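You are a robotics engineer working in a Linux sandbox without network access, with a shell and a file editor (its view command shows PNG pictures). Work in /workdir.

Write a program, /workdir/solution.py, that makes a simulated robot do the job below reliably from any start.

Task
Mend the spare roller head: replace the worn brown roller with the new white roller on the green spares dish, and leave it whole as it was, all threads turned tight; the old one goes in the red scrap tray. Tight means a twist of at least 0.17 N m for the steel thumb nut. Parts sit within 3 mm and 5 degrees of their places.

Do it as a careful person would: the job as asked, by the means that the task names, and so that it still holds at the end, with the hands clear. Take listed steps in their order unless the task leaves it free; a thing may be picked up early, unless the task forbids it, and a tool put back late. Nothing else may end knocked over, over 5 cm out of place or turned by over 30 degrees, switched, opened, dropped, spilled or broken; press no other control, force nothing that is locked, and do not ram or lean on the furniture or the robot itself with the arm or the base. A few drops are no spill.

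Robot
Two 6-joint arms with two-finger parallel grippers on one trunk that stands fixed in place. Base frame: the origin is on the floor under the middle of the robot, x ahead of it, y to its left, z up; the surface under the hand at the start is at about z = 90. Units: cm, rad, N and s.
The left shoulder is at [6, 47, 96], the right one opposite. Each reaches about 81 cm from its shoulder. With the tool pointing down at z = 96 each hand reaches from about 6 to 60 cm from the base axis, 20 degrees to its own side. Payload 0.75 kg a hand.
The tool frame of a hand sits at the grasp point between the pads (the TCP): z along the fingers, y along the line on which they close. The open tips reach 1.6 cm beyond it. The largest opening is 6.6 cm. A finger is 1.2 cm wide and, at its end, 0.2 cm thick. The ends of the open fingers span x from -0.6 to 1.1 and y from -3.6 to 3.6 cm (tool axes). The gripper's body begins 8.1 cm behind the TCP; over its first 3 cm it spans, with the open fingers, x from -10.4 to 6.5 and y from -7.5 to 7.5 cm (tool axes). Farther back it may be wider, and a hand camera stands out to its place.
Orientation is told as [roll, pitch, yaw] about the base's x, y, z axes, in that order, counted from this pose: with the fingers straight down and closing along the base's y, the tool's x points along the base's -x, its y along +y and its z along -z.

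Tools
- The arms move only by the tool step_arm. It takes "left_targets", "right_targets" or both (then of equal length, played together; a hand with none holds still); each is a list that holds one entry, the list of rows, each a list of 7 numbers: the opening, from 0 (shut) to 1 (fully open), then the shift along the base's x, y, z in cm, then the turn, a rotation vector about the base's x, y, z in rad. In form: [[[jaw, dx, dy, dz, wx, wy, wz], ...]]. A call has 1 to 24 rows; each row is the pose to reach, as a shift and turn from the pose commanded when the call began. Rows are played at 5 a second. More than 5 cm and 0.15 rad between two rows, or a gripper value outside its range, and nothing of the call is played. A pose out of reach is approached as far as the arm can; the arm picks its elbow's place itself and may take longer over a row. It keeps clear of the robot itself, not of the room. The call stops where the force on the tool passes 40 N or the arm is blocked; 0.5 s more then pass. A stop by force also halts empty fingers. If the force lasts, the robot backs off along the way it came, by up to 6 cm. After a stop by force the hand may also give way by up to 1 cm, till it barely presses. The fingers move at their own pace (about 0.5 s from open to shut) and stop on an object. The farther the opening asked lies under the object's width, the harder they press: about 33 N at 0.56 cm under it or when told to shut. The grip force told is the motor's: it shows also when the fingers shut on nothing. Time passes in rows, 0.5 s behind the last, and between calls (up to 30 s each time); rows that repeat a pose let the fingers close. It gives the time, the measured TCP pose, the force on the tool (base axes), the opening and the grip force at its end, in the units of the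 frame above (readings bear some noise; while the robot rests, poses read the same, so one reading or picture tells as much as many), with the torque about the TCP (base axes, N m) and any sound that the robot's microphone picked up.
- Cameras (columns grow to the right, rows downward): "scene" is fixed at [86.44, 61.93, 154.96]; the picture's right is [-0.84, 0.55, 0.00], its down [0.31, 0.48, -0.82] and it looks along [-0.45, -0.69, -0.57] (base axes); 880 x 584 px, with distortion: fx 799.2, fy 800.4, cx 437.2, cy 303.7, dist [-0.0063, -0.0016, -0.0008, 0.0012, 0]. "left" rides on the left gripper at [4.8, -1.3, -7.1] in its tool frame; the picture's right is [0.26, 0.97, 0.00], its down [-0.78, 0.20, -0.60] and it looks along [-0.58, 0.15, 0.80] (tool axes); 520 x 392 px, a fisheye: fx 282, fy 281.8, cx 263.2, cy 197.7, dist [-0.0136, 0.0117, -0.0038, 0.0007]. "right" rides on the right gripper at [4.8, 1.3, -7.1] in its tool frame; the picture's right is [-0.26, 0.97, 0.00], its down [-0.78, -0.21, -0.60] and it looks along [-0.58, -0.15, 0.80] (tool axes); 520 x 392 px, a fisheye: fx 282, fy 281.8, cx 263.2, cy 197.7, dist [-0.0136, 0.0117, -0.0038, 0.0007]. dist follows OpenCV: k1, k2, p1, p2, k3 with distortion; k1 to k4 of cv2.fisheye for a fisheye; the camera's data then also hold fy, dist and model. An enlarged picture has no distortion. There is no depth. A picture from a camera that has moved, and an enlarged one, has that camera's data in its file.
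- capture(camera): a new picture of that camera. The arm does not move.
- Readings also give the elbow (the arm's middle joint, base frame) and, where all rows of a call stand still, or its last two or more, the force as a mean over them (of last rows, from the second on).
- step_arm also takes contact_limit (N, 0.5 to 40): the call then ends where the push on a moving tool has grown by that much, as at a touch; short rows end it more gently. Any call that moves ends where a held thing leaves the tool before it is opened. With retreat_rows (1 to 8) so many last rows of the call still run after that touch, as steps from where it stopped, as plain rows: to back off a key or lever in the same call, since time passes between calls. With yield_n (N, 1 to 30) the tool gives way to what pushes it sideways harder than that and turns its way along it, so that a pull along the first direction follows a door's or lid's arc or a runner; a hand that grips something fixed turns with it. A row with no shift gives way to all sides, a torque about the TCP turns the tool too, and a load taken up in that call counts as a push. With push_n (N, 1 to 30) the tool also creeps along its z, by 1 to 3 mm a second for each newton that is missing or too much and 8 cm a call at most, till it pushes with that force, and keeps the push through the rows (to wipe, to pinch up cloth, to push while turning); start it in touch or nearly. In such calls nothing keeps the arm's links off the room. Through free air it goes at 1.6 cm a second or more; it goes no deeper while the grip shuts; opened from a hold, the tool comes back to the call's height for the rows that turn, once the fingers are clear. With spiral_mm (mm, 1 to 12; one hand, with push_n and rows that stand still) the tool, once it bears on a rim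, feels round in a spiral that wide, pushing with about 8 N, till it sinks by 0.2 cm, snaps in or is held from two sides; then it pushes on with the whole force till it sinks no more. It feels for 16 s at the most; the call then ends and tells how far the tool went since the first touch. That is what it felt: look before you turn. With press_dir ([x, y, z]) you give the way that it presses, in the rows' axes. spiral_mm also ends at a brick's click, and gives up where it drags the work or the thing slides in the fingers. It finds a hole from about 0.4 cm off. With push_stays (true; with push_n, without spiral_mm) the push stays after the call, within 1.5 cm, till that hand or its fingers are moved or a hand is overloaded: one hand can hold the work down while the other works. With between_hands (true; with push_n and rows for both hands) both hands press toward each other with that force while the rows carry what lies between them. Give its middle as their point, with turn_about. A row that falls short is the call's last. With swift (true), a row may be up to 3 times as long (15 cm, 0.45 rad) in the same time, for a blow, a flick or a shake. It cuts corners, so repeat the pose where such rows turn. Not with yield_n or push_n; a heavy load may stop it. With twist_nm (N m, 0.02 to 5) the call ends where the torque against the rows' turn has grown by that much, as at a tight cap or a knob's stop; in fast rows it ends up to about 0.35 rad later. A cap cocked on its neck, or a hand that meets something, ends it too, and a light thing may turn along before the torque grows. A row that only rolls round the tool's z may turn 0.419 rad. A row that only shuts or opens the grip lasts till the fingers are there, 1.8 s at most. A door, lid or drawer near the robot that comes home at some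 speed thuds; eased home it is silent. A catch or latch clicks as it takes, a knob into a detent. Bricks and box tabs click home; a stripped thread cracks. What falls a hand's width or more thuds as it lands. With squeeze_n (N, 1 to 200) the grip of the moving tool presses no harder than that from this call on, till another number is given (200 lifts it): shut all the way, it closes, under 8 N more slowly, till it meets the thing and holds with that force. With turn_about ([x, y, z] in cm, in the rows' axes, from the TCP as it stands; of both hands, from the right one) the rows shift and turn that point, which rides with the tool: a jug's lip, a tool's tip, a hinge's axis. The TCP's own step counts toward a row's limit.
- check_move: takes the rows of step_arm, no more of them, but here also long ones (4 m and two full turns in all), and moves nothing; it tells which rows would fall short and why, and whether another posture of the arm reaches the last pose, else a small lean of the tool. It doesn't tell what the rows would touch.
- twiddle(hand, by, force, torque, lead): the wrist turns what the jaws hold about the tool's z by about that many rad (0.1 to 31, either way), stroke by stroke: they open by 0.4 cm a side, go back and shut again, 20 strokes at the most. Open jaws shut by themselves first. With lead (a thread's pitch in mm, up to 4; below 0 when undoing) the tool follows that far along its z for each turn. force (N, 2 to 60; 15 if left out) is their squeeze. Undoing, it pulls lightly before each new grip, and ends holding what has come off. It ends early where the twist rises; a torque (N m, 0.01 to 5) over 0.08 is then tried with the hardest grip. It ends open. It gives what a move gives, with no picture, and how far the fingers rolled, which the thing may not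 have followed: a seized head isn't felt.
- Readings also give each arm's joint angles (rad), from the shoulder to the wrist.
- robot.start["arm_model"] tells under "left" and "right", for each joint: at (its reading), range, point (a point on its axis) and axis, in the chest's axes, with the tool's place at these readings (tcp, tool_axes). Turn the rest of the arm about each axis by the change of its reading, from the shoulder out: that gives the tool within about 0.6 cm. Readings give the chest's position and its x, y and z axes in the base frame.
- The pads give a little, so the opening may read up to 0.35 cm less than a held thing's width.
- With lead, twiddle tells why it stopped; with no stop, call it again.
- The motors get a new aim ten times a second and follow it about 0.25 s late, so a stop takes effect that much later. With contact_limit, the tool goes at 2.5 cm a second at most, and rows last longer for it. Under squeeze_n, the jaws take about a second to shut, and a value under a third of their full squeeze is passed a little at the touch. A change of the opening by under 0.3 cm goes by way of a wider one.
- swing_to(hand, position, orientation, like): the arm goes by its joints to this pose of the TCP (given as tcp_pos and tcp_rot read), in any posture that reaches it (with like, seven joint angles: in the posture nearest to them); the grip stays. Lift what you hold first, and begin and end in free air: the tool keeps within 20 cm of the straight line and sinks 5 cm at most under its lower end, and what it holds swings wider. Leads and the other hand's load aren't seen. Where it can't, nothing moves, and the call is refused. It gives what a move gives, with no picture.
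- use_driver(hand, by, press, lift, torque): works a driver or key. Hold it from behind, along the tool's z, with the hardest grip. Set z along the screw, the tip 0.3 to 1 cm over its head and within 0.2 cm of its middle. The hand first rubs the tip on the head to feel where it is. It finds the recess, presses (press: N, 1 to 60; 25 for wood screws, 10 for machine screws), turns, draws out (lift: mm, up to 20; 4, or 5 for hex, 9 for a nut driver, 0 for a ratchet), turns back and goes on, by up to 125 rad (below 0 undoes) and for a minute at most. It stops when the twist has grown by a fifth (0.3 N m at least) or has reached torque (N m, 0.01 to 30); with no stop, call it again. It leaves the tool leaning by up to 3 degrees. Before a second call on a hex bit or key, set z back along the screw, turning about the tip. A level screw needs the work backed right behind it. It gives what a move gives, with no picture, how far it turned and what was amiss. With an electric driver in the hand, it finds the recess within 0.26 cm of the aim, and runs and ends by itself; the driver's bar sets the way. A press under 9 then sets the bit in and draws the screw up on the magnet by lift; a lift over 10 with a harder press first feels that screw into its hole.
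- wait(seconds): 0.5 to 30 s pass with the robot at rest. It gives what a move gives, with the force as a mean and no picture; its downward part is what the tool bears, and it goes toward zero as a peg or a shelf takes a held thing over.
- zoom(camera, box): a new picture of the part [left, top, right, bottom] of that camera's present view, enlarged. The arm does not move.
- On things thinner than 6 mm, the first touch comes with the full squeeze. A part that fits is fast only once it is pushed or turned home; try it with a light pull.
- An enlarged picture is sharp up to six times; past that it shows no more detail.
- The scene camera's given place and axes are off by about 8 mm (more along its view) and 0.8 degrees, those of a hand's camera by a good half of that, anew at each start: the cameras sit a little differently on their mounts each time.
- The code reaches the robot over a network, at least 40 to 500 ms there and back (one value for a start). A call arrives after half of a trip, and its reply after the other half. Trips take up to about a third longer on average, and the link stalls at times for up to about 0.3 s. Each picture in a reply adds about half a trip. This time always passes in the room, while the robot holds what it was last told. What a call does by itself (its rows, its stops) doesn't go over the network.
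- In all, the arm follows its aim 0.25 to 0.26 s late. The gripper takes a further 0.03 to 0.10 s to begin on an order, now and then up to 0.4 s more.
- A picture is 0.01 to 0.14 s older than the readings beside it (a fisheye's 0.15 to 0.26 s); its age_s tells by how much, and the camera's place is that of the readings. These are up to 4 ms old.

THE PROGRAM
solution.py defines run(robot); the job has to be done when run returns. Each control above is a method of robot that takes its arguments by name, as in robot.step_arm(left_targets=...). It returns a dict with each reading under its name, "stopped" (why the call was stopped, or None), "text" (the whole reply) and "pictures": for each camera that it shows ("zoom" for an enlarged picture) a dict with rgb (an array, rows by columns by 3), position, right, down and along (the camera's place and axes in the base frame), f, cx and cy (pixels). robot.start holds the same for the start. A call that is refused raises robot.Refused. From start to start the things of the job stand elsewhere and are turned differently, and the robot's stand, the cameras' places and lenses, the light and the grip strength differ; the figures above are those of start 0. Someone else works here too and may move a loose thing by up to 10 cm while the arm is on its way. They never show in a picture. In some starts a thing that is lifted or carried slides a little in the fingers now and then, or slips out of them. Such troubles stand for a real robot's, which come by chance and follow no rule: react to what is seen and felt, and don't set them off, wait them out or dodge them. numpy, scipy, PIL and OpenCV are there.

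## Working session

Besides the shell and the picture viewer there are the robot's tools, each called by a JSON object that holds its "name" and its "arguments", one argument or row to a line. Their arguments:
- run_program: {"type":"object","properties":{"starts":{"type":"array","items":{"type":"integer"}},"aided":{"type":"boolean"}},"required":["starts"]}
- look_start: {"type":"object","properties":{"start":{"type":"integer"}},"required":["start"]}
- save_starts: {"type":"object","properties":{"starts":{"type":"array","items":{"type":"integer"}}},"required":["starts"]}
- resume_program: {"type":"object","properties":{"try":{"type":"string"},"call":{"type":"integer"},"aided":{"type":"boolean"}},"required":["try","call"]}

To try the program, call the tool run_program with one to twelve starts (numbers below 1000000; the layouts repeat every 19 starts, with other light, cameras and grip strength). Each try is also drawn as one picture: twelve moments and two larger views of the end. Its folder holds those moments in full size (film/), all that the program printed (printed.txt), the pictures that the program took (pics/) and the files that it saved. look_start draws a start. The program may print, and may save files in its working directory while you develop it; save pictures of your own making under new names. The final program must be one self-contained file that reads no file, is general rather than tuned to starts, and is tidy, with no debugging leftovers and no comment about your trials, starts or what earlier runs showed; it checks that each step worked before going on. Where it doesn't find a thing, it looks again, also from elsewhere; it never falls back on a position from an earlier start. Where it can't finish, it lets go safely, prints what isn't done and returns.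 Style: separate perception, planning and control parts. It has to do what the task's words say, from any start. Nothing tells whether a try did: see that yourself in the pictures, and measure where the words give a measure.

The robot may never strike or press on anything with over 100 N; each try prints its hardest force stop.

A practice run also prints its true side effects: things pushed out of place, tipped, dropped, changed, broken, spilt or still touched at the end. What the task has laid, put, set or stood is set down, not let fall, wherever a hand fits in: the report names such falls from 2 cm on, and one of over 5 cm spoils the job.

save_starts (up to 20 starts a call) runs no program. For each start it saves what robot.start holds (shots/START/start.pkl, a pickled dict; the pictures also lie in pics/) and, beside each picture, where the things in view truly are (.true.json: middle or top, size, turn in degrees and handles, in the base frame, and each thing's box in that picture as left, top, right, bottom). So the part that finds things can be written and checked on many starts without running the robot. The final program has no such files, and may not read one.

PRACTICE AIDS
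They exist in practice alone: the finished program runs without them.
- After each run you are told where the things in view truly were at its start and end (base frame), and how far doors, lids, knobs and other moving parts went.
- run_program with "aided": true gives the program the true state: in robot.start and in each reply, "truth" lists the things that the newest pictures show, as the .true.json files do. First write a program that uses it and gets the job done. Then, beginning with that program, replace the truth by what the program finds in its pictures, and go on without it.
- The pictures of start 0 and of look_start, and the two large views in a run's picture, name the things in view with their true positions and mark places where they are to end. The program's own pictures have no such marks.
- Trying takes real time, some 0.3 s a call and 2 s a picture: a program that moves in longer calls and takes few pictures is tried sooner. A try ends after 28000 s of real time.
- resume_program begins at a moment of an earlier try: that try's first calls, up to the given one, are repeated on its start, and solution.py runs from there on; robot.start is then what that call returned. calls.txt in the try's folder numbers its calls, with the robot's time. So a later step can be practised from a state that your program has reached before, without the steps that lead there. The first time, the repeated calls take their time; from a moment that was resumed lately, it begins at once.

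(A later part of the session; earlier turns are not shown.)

View /workdir/v/a.png

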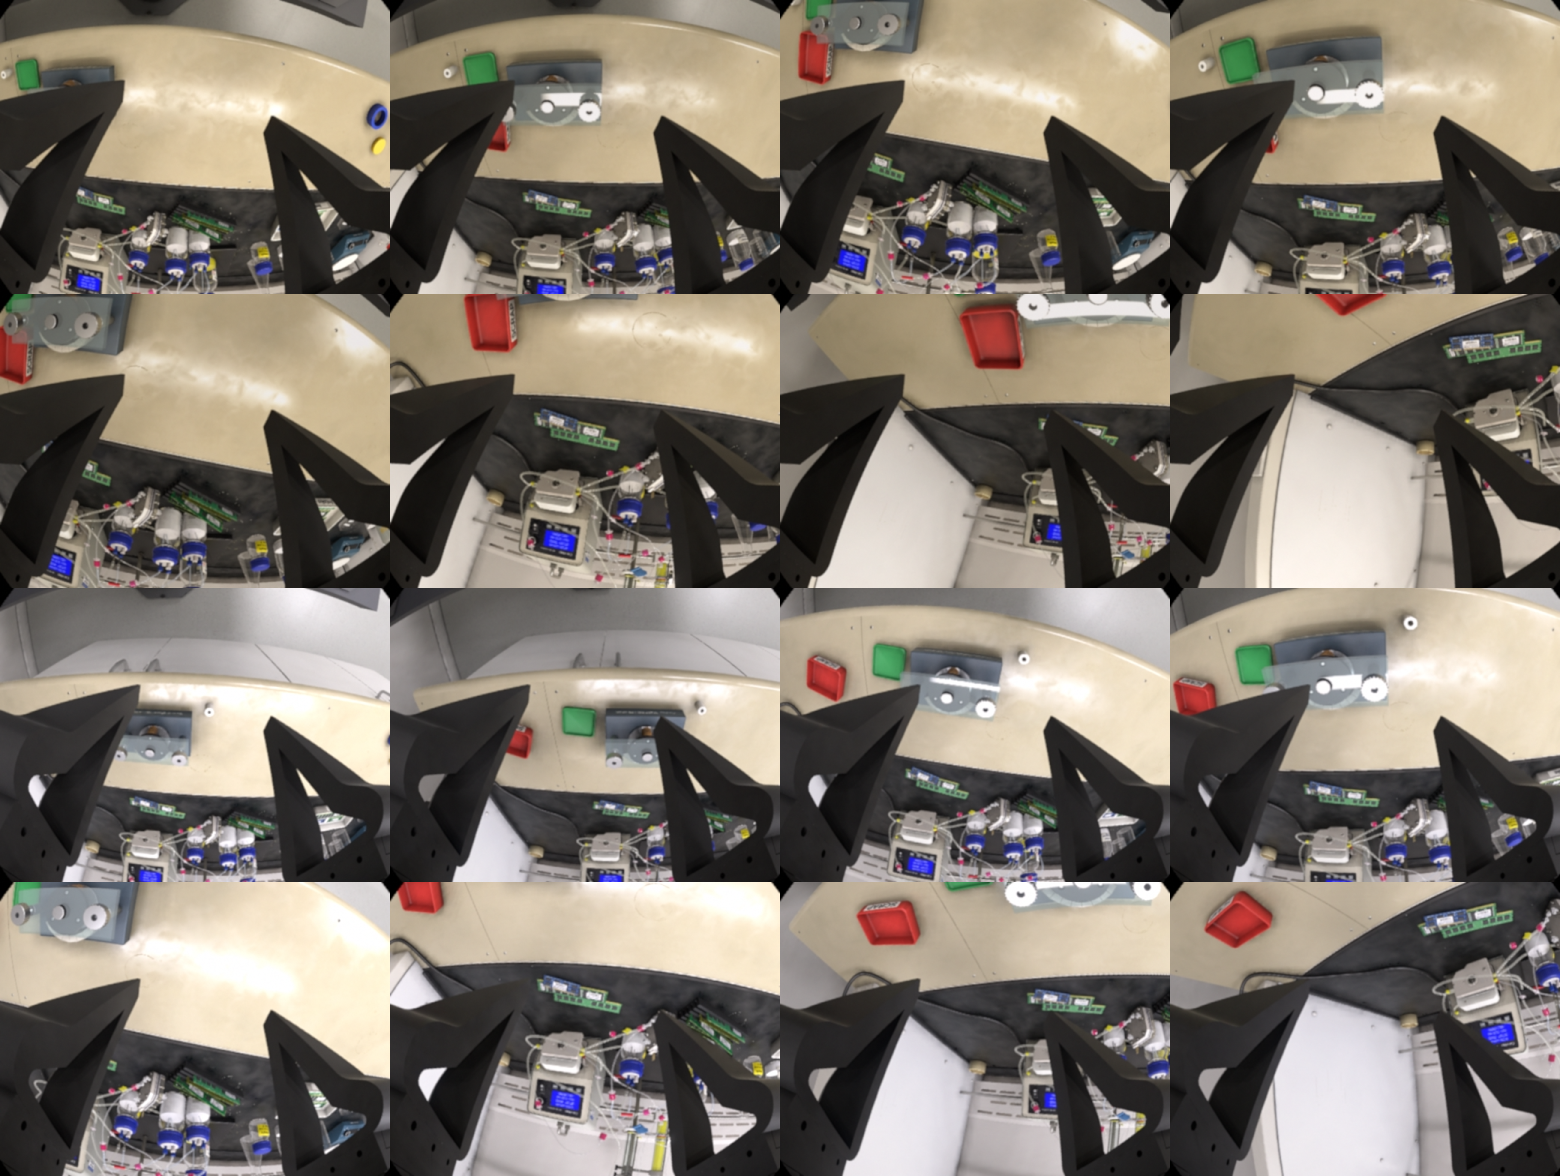

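```bash
cd /workdir; ls dev; wc -l dev/*.py; cat dev/build.sh
```

```text
__pycache__
base.py
build.sh
bundle.py
col.py
dbg.py
fing.pkl
fing.py
fing2.py
fr1.py
fr2.py
geo.py
head1.py
head2.pkl
head2.py
kin1.py
m10_geometry.py
m20_parts.py
m30_fit.py
m35_find.py
m36_view.py
m40_arm.py
m50_plan.py
m60_job.py
mont.py
old_arm.txt
old_common.txt
sc1.py
sc2.py
sc3.py
sv.py
t1.py
x1.py
x2.py
x3.py
x4.py
x5.py
x6.py
x7.py
x8.py
x9.py
x_common.py
    50 dev/base.py
    53 dev/bundle.py
    20 dev/col.py
    27 dev/dbg.py
    26 dev/fing.py
    14 dev/fing2.py
    23 dev/fr1.py
    12 dev/fr2.py
    27 dev/geo.py
    32 dev/head1.py
    16 dev/head2.py
    35 dev/kin1.py
   187 dev/m10_geometry.py
    62 dev/m20_parts.py
   179 dev/m30_fit.py
    38 dev/m35_find.py
    86 dev/m36_view.py
   314 dev/m40_arm.py
    77 dev/m50_plan.py
   294 dev/m60_job.py
    13 dev/mont.py
    19 dev/sc1.py
    13 dev/sc2.py
    16 dev/sc3.py
    14 dev/sv.py
    18 dev/t1.py
    23 dev/x1.py
    16 dev/x2.py
    27 dev/x3.py
    21 dev/x4.py
    43 dev/x5.py
    33 dev/x6.py
    18 dev/x7.py
    28 dev/x8.py
    35 dev/x9.py
    38 dev/x_common.py
  1947 total
#!/bin/bash
# build.sh [extra.py]: concatenates the modules (and an experiment) into solution.py
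cd /workdir/dev; cat m[0-9]*.py $1 > ../solution.py; python3 -m py_compile ../solution.py && echo built
```

```bash
cd /workdir/dev; cat m10_geometry.py m20_parts.py
```

```text
import cv2
import numpy as np
from scipy.optimize import least_squares
from scipy.spatial import ConvexHull
from scipy.spatial.transform import Rotation

# ======================================================================================
# Geometry. Lengths are in cm, angles in rad; a pose is a 4 x 4 matrix.
# ======================================================================================

UP = np.array([0.0, 0.0, 1.0])
TOOL_DOWN = np.diag([-1.0, 1.0, -1.0])


def turn(vector):
    return Rotation.from_rotvec(vector).as_matrix()


def turn_vector(matrix):
    return Rotation.from_matrix(matrix).as_rotvec()


def pose(position=(0, 0, 0), rotation=None):
    result = np.eye(4)
    result[:3, 3] = position
    if rotation is not None:
        result[:3, :3] = rotation
    return result


def upright(x, y, z, yaw=0.0):
    return pose((x, y, z), turn(UP * yaw))


def inverse(p):
    return pose(-p[:3, :3].T @ p[:3, 3], p[:3, :3].T)


def apply(p, points):
    return np.asarray(points, float) @ p[:3, :3].T + p[:3, 3]


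def nudge(vector):
    """The pose for a shift and a rotation vector, given as six numbers."""
    return pose(vector[:3], turn(vector[3:]))


def as_vector(p):
    return np.r_[p[:3, 3], turn_vector(p[:3, :3])]


def adjoint(p):
    """The matrix that carries a small shift and turn from a pose's own frame to its parent's."""
    rotation = p[:3, :3]
    return np.block([[rotation, np.cross(p[:3, 3], rotation.T).T], [np.zeros((3, 3)), rotation]])


def unit(v):
    return v / np.maximum(np.linalg.norm(v, axis=-1, keepdims=True), 1e-12)


def wrap(angle, period=2 * np.pi):
    return (angle + period / 2) % period - period / 2


def yaw_of(p):
    return np.arctan2(p[1, 0], p[0, 0])


def tilt_of(p):
    return np.arccos(np.clip(p[2, 2], -1, 1))


# ======================================================================================
# Shapes: solids that yield their edges and tell which sight lines they block
# ======================================================================================


def line_samples(a, b, spacing):
    a, b = np.asarray(a, float), np.asarray(b, float)
    count = max(2, int(np.linalg.norm(b - a) / spacing))
    share = (np.arange(count)[:, None] + 0.5) / count
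    return a + share * (b - a), np.tile(unit(b - a), (count, 1))


def circle_samples(centre, radius, spacing):
    count = max(12, int(2 * np.pi * radius / spacing))
    angle = np.arange(count) * 2 * np.pi / count
    cos, sin, zero = np.cos(angle), np.sin(angle), np.zeros(count)
    return np.c_[cos, sin, zero] * radius + centre, np.c_[-sin, cos, zero]


class Cylinder:
    """An upright cylinder; `edges` names those that show: top, foot, sides."""

    def __init__(self, x, y, radius, foot, top, edges="top foot sides", opaque=True):
        self.centre, self.radius, self.foot, self.top = np.array([x, y], float), radius, foot, top
        self.edges, self.opaque = edges, opaque

    def samples(self, eye, spacing):
        found = [circle_samples((*self.centre, z), self.radius, spacing)
                 for name, z in (("top", self.top), ("foot", self.foot)) if name in self.edges]
        to_eye = eye[:2] - self.centre
        distance = np.linalg.norm(to_eye)
        if "sides" in self.edges and distance > 1.3 * self.radius:
            for sign in (-1, 1):
                angle = np.arctan2(to_eye[1], to_eye[0]) + sign * np.arccos(self.radius / distance)
                rim = self.centre + self.radius * np.array([np.cos(angle), np.sin(angle)])
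                found.append(line_samples((*rim, self.foot), (*rim, self.top), spacing))
        return found

    def blocks(self, points, eye, margin):
        ray = eye - points
        start = points[:, :2] - self.centre
        a = (ray[:, :2] ** 2).sum(1) + 1e-12
        b = (start * ray[:, :2]).sum(1)
        root = b * b - a * ((start ** 2).sum(1) - max(self.radius + margin, 0) ** 2)
        half = np.sqrt(np.maximum(root, 0))
        rise = np.where(np.abs(ray[:, 2]) < 1e-9, 1e-9, ray[:, 2])
        low, high = (self.foot - margin - points[:, 2]) / rise, (self.top + margin - points[:, 2]) / rise
        enter = np.maximum(np.maximum((-b - half) / a, np.minimum(low, high)), 0)
        leave = np.minimum(np.minimum((-b + half) / a, np.maximum(low, high)), 1)
        return (root > 0) & (enter < leave)


class Hull:
    """The convex hull of some corners; `lines` are the edges that show."""

    def __init__(self, corners, lines=(), opaque=True):
        self.planes = np.unique(ConvexHull(corners).equations.round(9), axis=0)
        self.lines, self.opaque = lines, opaque

    def samples(self, eye, spacing):
        return [line_samples(a, b, spacing) for a, b in self.lines]

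    def blocks(self, points, eye, margin):
        outside = points @ self.planes[:, :3].T + self.planes[:, 3] - margin
        rate = (eye - points) @ self.planes[:, :3].T
        rate = np.where(np.abs(rate) < 1e-9, 1e-9, rate)
        crossing = -outside / rate
        enter = np.where(rate < 0, crossing, 0).max(1).clip(min=0)
        leave = np.where(rate > 0, crossing, 1).min(1).clip(max=1)
        return enter < leave


def prism(outline, foot, top, edges="top foot sides", opaque=True):
    low, high = [(*p, foot) for p in outline], [(*p, top) for p in outline]
    lines = []
    for name, ring in (("top", high), ("foot", low)):
        if name in edges:
            lines += zip(ring, ring[1:] + ring[:1])
    if "sides" in edges:
        lines += zip(low, high)
    return Hull(low + high, lines, opaque)


def slab(half_x, half_y, foot, top, **options):
    outline = [(half_x, half_y), (-half_x, half_y), (-half_x, -half_y), (half_x, -half_y)]
    return prism(outline, foot, top, **options)


def ring(x, y, radius, z):
    return Cylinder(x, y, radius, z, z, "top", opaque=False)


def hidden(points, eye, solids, margin):
    blocked = np.zeros(len(points), bool)
    for solid in solids:
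        if solid.opaque:
            blocked |= solid.blocks(points, eye, margin)
    return blocked


def visible_edges(solids, place, others, spacing):
    """Points and tangents, in the body's frame, of the edges that a camera at the origin sees.

    `others` lists (solids, pose in the camera's frame, margin) of what may stand in front.
    """
    eye = inverse(place)[:3, 3]
    found = [(p, t, np.full(len(p), 100 * i + j)) for i, solid in enumerate(solids)
             for j, (p, t) in enumerate(solid.samples(eye, spacing))]
    points, tangents, groups = (np.concatenate(column) for column in zip(*found))
    keep = ~hidden(points, eye, solids, -0.03)
    for other, other_place, margin in others:
        back = inverse(other_place)
        keep &= ~hidden(apply(back @ place, points), back[:3, 3], other, margin)
    return points[keep], tangents[keep], groups[keep]


# ======================================================================================
# The things of the job. Each has its origin in the middle of its underside, z up.
# The head's x points at its raceway, its y along the line of the two studs.
# ======================================================================================

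BENCH_Z = 90.0
STUD_Y, STUD_TOP = 5.2, 8.4
PIN_CIRCLE, PIN_TOP = 2.1, 6.3
PINS = [PIN_CIRCLE * np.array([np.cos(a), np.sin(a)]) for a in np.radians([180, 60, -60])]
ROLLER_SEAT, PLATE_SEAT, COVER_SEAT, NUT_SEAT = 3.6, 5.8, 6.5, 7.4
FINGER_TIP_Z, FULL_OPENING = 1.6, 6.6


def head_shape():
    solids = [slab(4.444, 6.702, 0.39, 2.906), Cylinder(0, 0, 2.893, 3.1, 3.56)]
    for y in (-STUD_Y, STUD_Y):
        solids += [Cylinder(0, y, 0.695, 2.95, COVER_SEAT), Cylinder(0, y, 0.28, COVER_SEAT, STUD_TOP, "top sides")]
    angles = np.linspace(-1.13, 1.13, 9)
    for a, b in zip(angles, angles[1:]):
        corners = ((3.318, a), (4.191, a), (4.191, b), (3.318, b))
        solids.append(prism([(r * np.cos(t), r * np.sin(t)) for r, t in corners], 2.95, 5.145, "top foot"))
    return solids + [Cylinder(x, y, 0.22, ROLLER_SEAT, PIN_TOP, "top sides") for x, y in PINS]


def roller_shape(x=0.0, y=0.0, z=0.0):
    return [Cylinder(x, y, 0.8, z, z + 2.2), ring(x, y, 0.3, z + 2.2)]


def plate_shape(x=0.0, y=0.0, z=0.0):
    holes = [ring(x + dx, y + dy, 0.352, z + 0.556) for dx, dy in PINS]
    return [Cylinder(x, y, 2.905, z, z + 0.556), Cylinder(x, y, 0.794, z + 0.556, z + 1.915), *holes]


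def cover_shape(x=0.0, y=0.0, z=0.0):
    return [slab(2.7, 6.6, z, z + 0.9, opaque=False)]


def nut_shape(x=0.0, y=0.0, z=0.0):
    return [Cylinder(x, y, 0.74, z, z + 0.52, "foot sides"), Cylinder(x, y, 1.227, z + 0.52, z + 1.6),
            ring(x, y, 0.32, z + 1.6)]


def tray_shape():
    return [slab(3.5, 4.5, 0, 2.5, edges="top foot"), slab(3.15, 4.15, 2.4, 2.5, edges="top", opaque=False)]


def finger_shape(opening):
    """Both fingers in the tool's frame, with the edges that stand out in the hand camera."""
    solids = []
    for side in (-1, 1):
        def at(x, y, z):
            return x, side * (opening / 2 + y), z
        far, near, outer = at(-0.104, -0.01, 1.6), at(0.884, -0.01, 1.6), at(0.884, 0.152, 1.6)
        far_end, outer_end = at(-1.897, 0.491, -3.4), at(1.464, 1.53, -1.4)
        corners = [far, near, outer, at(-0.104, 0.152, 1.6), at(-2.614, 0.691, -5.4), at(2.237, 0.691, -5.4),
                   at(2.237, 3.367, -5.4), at(-2.614, 3.367, -5.4)]
        solids.append(Hull(corners, [(far, far_end), (far, near), (near, outer), (outer, outer_end)]))
        profile = ((2.2, -3.0), (3.3, -4.3), (3.4, -5.2), (2.6, -6.3), (2.6, -8.0), (-2.6, -8.0), (-2.6, -5.4))
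        solids.append(Hull([at(x, y, z) for x, z in profile for y in (0.7, 2.9)]))
    return solids
```

```bash
cd /workdir/dev; cat m30_fit.py m35_find.py m36_view.py
```

```text
# ======================================================================================
# Perception: pictures, and fitting a shape's edges to them
# ======================================================================================


class Picture:
    """One picture with its lens; `place` is the camera's pose as the robot reads it."""

    def __init__(self, data):
        self.rgb = np.ascontiguousarray(data["rgb"])
        self.height, self.width = self.rgb.shape[:2]
        self.focal = np.array([data["f"], data.get("fy", data["f"])], float)
        self.centre = np.array([data["cx"], data["cy"]], float) - 0.5
        self.model, self.dist = data.get("model"), data.get("dist")
        axes = Rotation.from_matrix(np.c_[data["right"], data["down"], data["along"]]).as_matrix()
        self.place = pose(data["position"], axes)
        self.tones = cv2.GaussianBlur(np.sqrt(self.rgb.astype(np.float32) + 8), (0, 0), 0.7)

    def project(self, points):
        """Pixels of points that are given in the camera's frame."""
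        xy, depth = points[..., :2], points[..., 2:]
        if self.model == "fisheye":
            radius = np.linalg.norm(xy, axis=-1, keepdims=True) + 1e-12
            angle = np.arctan2(radius, depth)
            flat = xy / radius * angle * np.polyval([*self.dist[::-1], 1], np.minimum(angle, 1.4) ** 2)
        else:
            flat = xy / np.maximum(depth, 1e-3)
            if self.model == "radial":
                k1, k2, p1, p2, k3 = self.dist
                u, v = flat[..., 0].clip(-2, 2), flat[..., 1].clip(-2, 2)
                r2 = u * u + v * v
                gain = 1 + r2 * (k1 + r2 * (k2 + r2 * k3))
                flat = np.stack([u * gain + 2 * p1 * u * v + p2 * (r2 + 2 * u * u),
                                 v * gain + p1 * (r2 + 2 * v * v) + 2 * p2 * u * v], -1)
        return flat * self.focal + self.centre

    def rays(self, pixels):
        """Unit sight lines, in the camera's frame, through pixels."""
        flat = (np.asarray(pixels, float) - self.centre) / self.focal
        if self.model != "fisheye":
            return unit(np.concatenate([flat, np.ones_like(flat[..., :1])], -1))
        bent = np.linalg.norm(flat, axis=-1, keepdims=True)
        angle = bent
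        for _ in range(4):
            angle = bent / np.polyval([*self.dist[::-1], 1], angle ** 2)
        return np.concatenate([unit(flat) * np.sin(angle), np.cos(angle)], -1)

    def contains(self, pixels, border=3):
        inside = (pixels >= border).all(-1) & (pixels < np.array([self.width, self.height]) - border).all(-1)
        if self.model == "fisheye":
            inside &= np.linalg.norm((pixels - self.centre) / self.focal, axis=-1) < 1.0
        return inside

    def sample(self, image, pixels):
        grid = pixels.astype(np.float32)
        return cv2.remap(image, grid[..., 0], grid[..., 1], cv2.INTER_LINEAR, borderMode=cv2.BORDER_REPLICATE)

    def edge_lines(self, place, points, tangents):
        """Pixels and unit normals of a body's edge points."""
        pixels = self.project(apply(place, points))
        along = unit(self.project(apply(place, points + 0.01 * tangents)) - pixels)
        return pixels, along[:, ::-1] * (1, -1)

    def edge_profiles(self, pixels, normals, reach):
        """How much of an edge lies at each step along each normal, from 0 to 1, and exactly where."""
        steps = np.arange(-reach - 2, reach + 3)
        line = pixels[:, None] + steps[None, :, None] * normals[:, None]
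        along = normals[:, None, ::-1] * (1, -1)
        strips = [self.sample(self.tones, line + k * along) for k in (-1.5, 0, 1.5)]
        mean = sum(strips) / 3
        across = np.linalg.norm(mean[:, 2:] - mean[:, :-2], axis=-1) / 2
        lengthwise = np.linalg.norm(strips[2] - strips[0], axis=-1)[:, 1:-1] / 3
        before, here, after = across[:, :-2], across[:, 1:-1], across[:, 2:]
        clean = np.maximum(here - 1.5 * lengthwise[:, 1:-1], 0)
        strength = clean ** 2 / (clean ** 2 + 0.2 ** 2) * ((here >= before) & (here > after))
        shift = (before - after) / np.minimum(2 * (before - 2 * here + after), -1e-6)
        return strength, steps[2:-2] + shift.clip(-0.5, 0.5)


class Fit:
    """A body's pose in the camera's frame; `support` is the share of its edges that was found."""

    def __init__(self, place, support, count, covariance):
        self.place, self.support, self.count, self.covariance = place, support, count, covariance


def fit_edges(pictures, solids, place, prior, spread, others=(), reach=0.02, spacing=0.2):
    """Refine a body's pose in the camera's frame from pictures that share that frame.

    `spread` is how far the pose may lie from `prior`, as six standard deviations in the body's
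    frame or as a covariance; `reach` is the angle of view within which edges are first sought.
    """
    spread = np.asarray(spread, float)
    stiffness = np.diag(spread ** -2) if spread.ndim == 1 else np.linalg.inv(spread)
    finest = 0.8 / max(picture.focal[0] for picture in pictures)
    widths = list(np.geomspace(max(reach / 2, finest), finest, 5)) + [finest]
    for width in widths:
        points, tangents, groups = visible_edges(solids, place, others, spacing)
        targets = []
        for picture in pictures:
            pixels, normals = picture.edge_lines(place, points, tangents)
            seen = picture.contains(pixels)
            if seen.any():
                sigma = max(width * picture.focal[0], 0.8)
                profile = picture.edge_profiles(pixels[seen], normals[seen], int(2.5 * sigma + 2))
                share = 1 / np.sqrt(np.bincount(groups[seen])[groups[seen]])
                targets.append((picture, points[seen], pixels[seen], normals[seen], sigma, share, *profile))
        support = count = 0
        for _ in range(3):
            matrix, gradient = stiffness.copy(), -stiffness @ as_vector(inverse(prior) @ place)
            support = count = 0
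            for picture, seen, pixels, normals, sigma, share, strength, offsets in targets:
                now = picture.project(apply(place, seen))
                moved = [picture.project(apply(place @ nudge(1e-4 * axis), seen)) for axis in np.eye(6)]
                slope = np.stack([((m - now) * normals).sum(1) * 1e4 for m in moved], 1)
                misses = offsets - ((now - pixels) * normals).sum(1)[:, None]
                belief = strength * np.exp(-0.5 * (misses / sigma) ** 2)
                total = belief.sum(1)
                miss = (belief * misses).sum(1) / (total + 1e-9)
                weight = total / (total + 0.15) * share / sigma ** 2
                matrix += slope.T @ (slope * weight[:, None])
                gradient += slope.T @ (weight * miss)
                support += (strength * np.exp(-0.5 * (misses / (1.5 * sigma)) ** 2)).max(1).sum()
                count += len(seen)
            place = place @ nudge(np.linalg.solve(matrix, gradient))
    return Fit(place, support / max(count, 1), count, np.linalg.inv(matrix))


def edge_maps(picture, blur):
    """For each of eight directions, how near every pixel is to an edge with that normal."""
    dx, dy = (cv2.Sobel(picture.tones, cv2.CV_32F, *order) / 8 for order in ((1, 0), (0, 1)))
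    xx, xy, yy = (cv2.blur((a * b).sum(-1), (3, 3)) for a, b in ((dx, dx), (dx, dy), (dy, dy)))
    maps = []
    for angle in np.arange(8) * np.pi / 8:
        c, s = np.cos(angle), np.sin(angle)
        across, lengthwise = c * c * xx + 2 * c * s * xy + s * s * yy, s * s * xx - 2 * c * s * xy + c * c * yy
        clean = np.maximum(across - 4 * lengthwise, 0).astype(np.float32)
        maps.append(cv2.GaussianBlur(clean / (clean + 0.25 ** 2), (0, 0), blur))
    return maps


def search_edges(picture, solids, guesses, doubt, others=(), keep=6, spacing=0.35, blur=1.5, up=None):
    """Slide each guessed pose over the picture, by up to `doubt` across the view; return the likeliest poses.

    With `up`, the vertical in the camera's frame, the body keeps its height; else it swings about the camera.
    """
    pad = 160
    maps = [np.pad(m, pad) for m in edge_maps(picture, blur)]
    found = []
    for place in guesses:
        points, tangents, _ = visible_edges(solids, place, others, spacing)
        pixels, normals = picture.edge_lines(place, points, tangents)
        seen = picture.contains(pixels)
        if seen.sum() < 8:
            continue
        middle = apply(place, points[seen].mean(0))
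        span = min(int(picture.focal[0] * doubt / np.linalg.norm(middle)) + 1, pad)
        size = 2 * span + 1
        bins = np.round(np.arctan2(normals[seen, 1], normals[seen, 0]) * 8 / np.pi).astype(int) % 8
        score = np.zeros((size, size), np.float32)
        for (u, v), k in zip(np.round(pixels[seen]).astype(int) + pad - span, bins):
            score += maps[k][v:v + size, u:u + size]
        for _ in range(2):
            row, column = np.unravel_index(score.argmax(), score.shape)
            ray = picture.rays(picture.project(middle) + (column - span, row - span))
            if up is None:
                slide = pose(rotation=turn(np.cross(unit(middle), ray)))
            else:
                slide = pose(ray * (middle @ up) / min(ray @ up, -0.05) - middle)
            found.append((score[row, column], seen.sum(), slide @ place))
            cv2.circle(score, (int(column), int(row)), 6, 0, -1)
    usual = 0.7 * max([count for _, count, _ in found], default=0)
    best = []
    for _, _, place in sorted(found, key=lambda item: -item[0] / max(item[1], usual)):
        if len(best) < keep and all(np.abs(place - other).max() > 0.05 * (1 + 3 * (up is not None)) for other in best):
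            best.append(place)
    return best


def fit_fingers(picture, guess):
    """The tool's pose in its camera's frame, from the outline of the open fingers."""
    shape = finger_shape(FULL_OPENING)
    guesses = [pose(UP * depth) @ guess for depth in np.arange(-2.4, 2.5, 0.4)]
    spread = (0.7, 0.7, 1.0, 0.007, 0.007, 0.007)
    return max((fit_edges([picture], shape, place, guess, spread, reach=0.03, spacing=0.08)
                for place in search_edges(picture, shape, guesses, 1.2, keep=5, spacing=0.15)),
               key=lambda fit: fit.support)


def fit_head(picture, solids, guess, pivot, others):
    """The head's pose near a guess; an error of the arm's reading turns the view about `pivot`."""
    spread = (2, 2, 2, 0.1, 0.1, 0.1)
    fit = fit_edges([picture], solids, guess, guess, spread, others)
    if fit.support < 0.45:
        turns = np.stack(np.meshgrid(*[(-0.06, 0, 0.06)] * 3), -1).reshape(-1, 3)
        guesses = [guess @ pose(pivot, turn(vector)) @ pose(-pivot) for vector in turns]
        fit = max([fit] + [fit_edges([picture], solids, place, guess, spread, others, reach=0.04)
                           for place in search_edges(picture, solids, guesses, 1.8, others, keep=4)],
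                  key=lambda fit: fit.support)
    return fit if fit.support > 0.33 else None


def fit_part(picture, part, guess, doubt, others):
    """The pose of a part that stands within about `doubt` of a guess."""
    shape, yaw = part.shape(), 0.2 if part.turn_period else 1e-3
    guesses = [guess @ upright(0, 0, 0, angle) for angle in ((-0.1, 0, 0.1) if part.turn_period else (0,))]
    places = [guess] + search_edges(picture, shape, guesses, doubt, others, keep=2, spacing=0.1)
    return max((fit_edges([picture], shape, place, guess, (doubt, doubt, 0.3, 0.005, 0.005, yaw), others,
                          spacing=0.08) for place in places), key=lambda fit: fit.support)


def fit_load(picture, part, guess, others):
    """The pose of a part between the fingers."""
    spread = (0.3, 0.3, 0.2, 0.03, 0.03, 0.05 if part.turn_period else 1e-3)
    return fit_edges([picture], part.shape(), guess, guess, spread, others, reach=0.04, spacing=0.08)


# ======================================================================================
# Perception: the bench as seen from above, and the search for things on it
# ======================================================================================

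CELL = 0.4
CELLS = np.stack(np.meshgrid(np.arange(14, 72, CELL), np.arange(-56, 68, CELL), [BENCH_Z], indexing="ij"), -1)[:, :, 0]


def share_near(mask, radius, inner=0.0):
    """For each cell, the share of the cells in a ring around it that the mask holds."""
    steps = np.arange(-int(radius / CELL), int(radius / CELL) + 1) * CELL
    distance = np.hypot(steps, steps[:, None])
    kernel = ((distance >= inner) & (distance <= radius)).astype(np.float32)
    return cv2.filter2D(mask.astype(np.float32), -1, kernel / kernel.sum(), borderType=cv2.BORDER_CONSTANT)


def cell_of(point):
    index = np.round((np.asarray(point)[:2] - CELLS[0, 0, :2]) / CELL).astype(int)
    return tuple(index.clip(0, np.array(CELLS.shape[:2]) - 1))


def is_red(rgb):
    red, green, blue = np.moveaxis(rgb.astype(np.float32), -1, 0)
    return (red > 1.5 * green) & (red > 1.5 * blue) & (red > 70)


class View:
    """A picture taken from the pose `camera`, laid out on the bench's cells; `others` may hide things in it."""

    def __init__(self, picture, camera, others):
        self.picture, self.camera, self.others = picture, camera, others
        points = apply(inverse(camera), CELLS)
        pixels = picture.project(points)
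        self.seen = picture.contains(pixels) & (np.linalg.norm(points, axis=-1) < 2.0 * (camera[2, 3] - BENCH_Z))
        for solids, place, margin in others:
            back = inverse(place)
            self.seen[self.seen] = ~hidden(apply(back, points[self.seen]), back[:3, 3], solids, margin)
        self.colours = picture.sample(cv2.GaussianBlur(picture.rgb, (0, 0), 0.8), pixels)
        high, low = self.colours.max(-1).astype(np.float32), self.colours.min(-1)
        rough = cv2.morphologyEx(self.colours, cv2.MORPH_GRADIENT, np.ones((3, 3))).max(-1) > 30
        self.vivid = low < 0.58 * high
        self.bare = self.seen & (high > 115) & ~self.vivid & ~rough
        self.score=None

    def spots(self, wanted, step):
        """One point for each square of the bench that holds some wanted cells in view."""
        points = CELLS[wanted & self.seen]
        _, square, counts = np.unique(points // step, axis=0, return_inverse=True, return_counts=True)
        return [points[square.ravel() == k].mean(0) for k in np.flatnonzero(counts > 8)]

    def scan(self, shape, stances, wanted, step, keep, **options):
        """The likeliest poses, in the base frame, of a body on the wanted cells."""
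        back = inverse(self.camera)
        guesses = [back @ pose(spot) @ stance for spot in self.spots(wanted, step) for stance in stances]
        places = search_edges(self.picture, shape, guesses, 0.7 * step, self.others, keep, up=back[:3, 2], **options)
        return [self.camera @ place for place in places]


def turned(stance, period, step):
    return [upright(0, 0, 0, yaw) @ stance for yaw in np.arange(0, max(period - 0.01, 0.01), step)]


def find_head(view, solids):
    """The head's pose in the camera's frame: a dull block with bare bench around it."""
    dull = view.seen & ~view.bare & ~view.vivid
    score = share_near(dull, 4) + 0.5 * share_near(view.bare, 14, 10) - 1.5 * share_near(dull, 14, 10)
    view.score=score
    middle = CELLS[np.unravel_index(score.argmax(), score.shape)]
    wanted = np.linalg.norm(CELLS - middle, axis=-1) < 4.5
    blocks = view.scan(solids[:2], turned(np.eye(4), np.pi, np.pi / 16), wanted, 5.0, 3, spacing=0.5, blur=2.5)
    guesses = [inverse(view.camera) @ block @ upright(0, 0, 0, yaw) for block in blocks for yaw in (0, np.pi)]
    fits = [fit_head(view.picture, solids, guess, UP * 3, view.others) for guess in guesses if score.max() > 0.6]
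    return max([fit for fit in fits if fit and fit.count > 200], key=lambda fit: fit.support, default=None)


def find_tray(view):
    """The pose, in the base frame, of a red box of the tray's size."""
    red, shape, best = is_red(view.colours) & view.seen, tray_shape(), None
    for place in view.scan(shape, turned(np.eye(4), np.pi, np.pi / 16), share_near(red, 2.0) > 0.7, 4.0, 3, blur=2.0):
        guess = inverse(view.camera) @ place
        fit = fit_edges([view.picture], shape, guess, guess, (1, 1, 0.3, 0.01, 0.01, 0.2), view.others, reach=0.03)
        if fit.support > 0.45 and fit.count > 120 and (best is None or fit.support > best.support):
            best = fit
    return None if best is None else view.camera @ best.place
```

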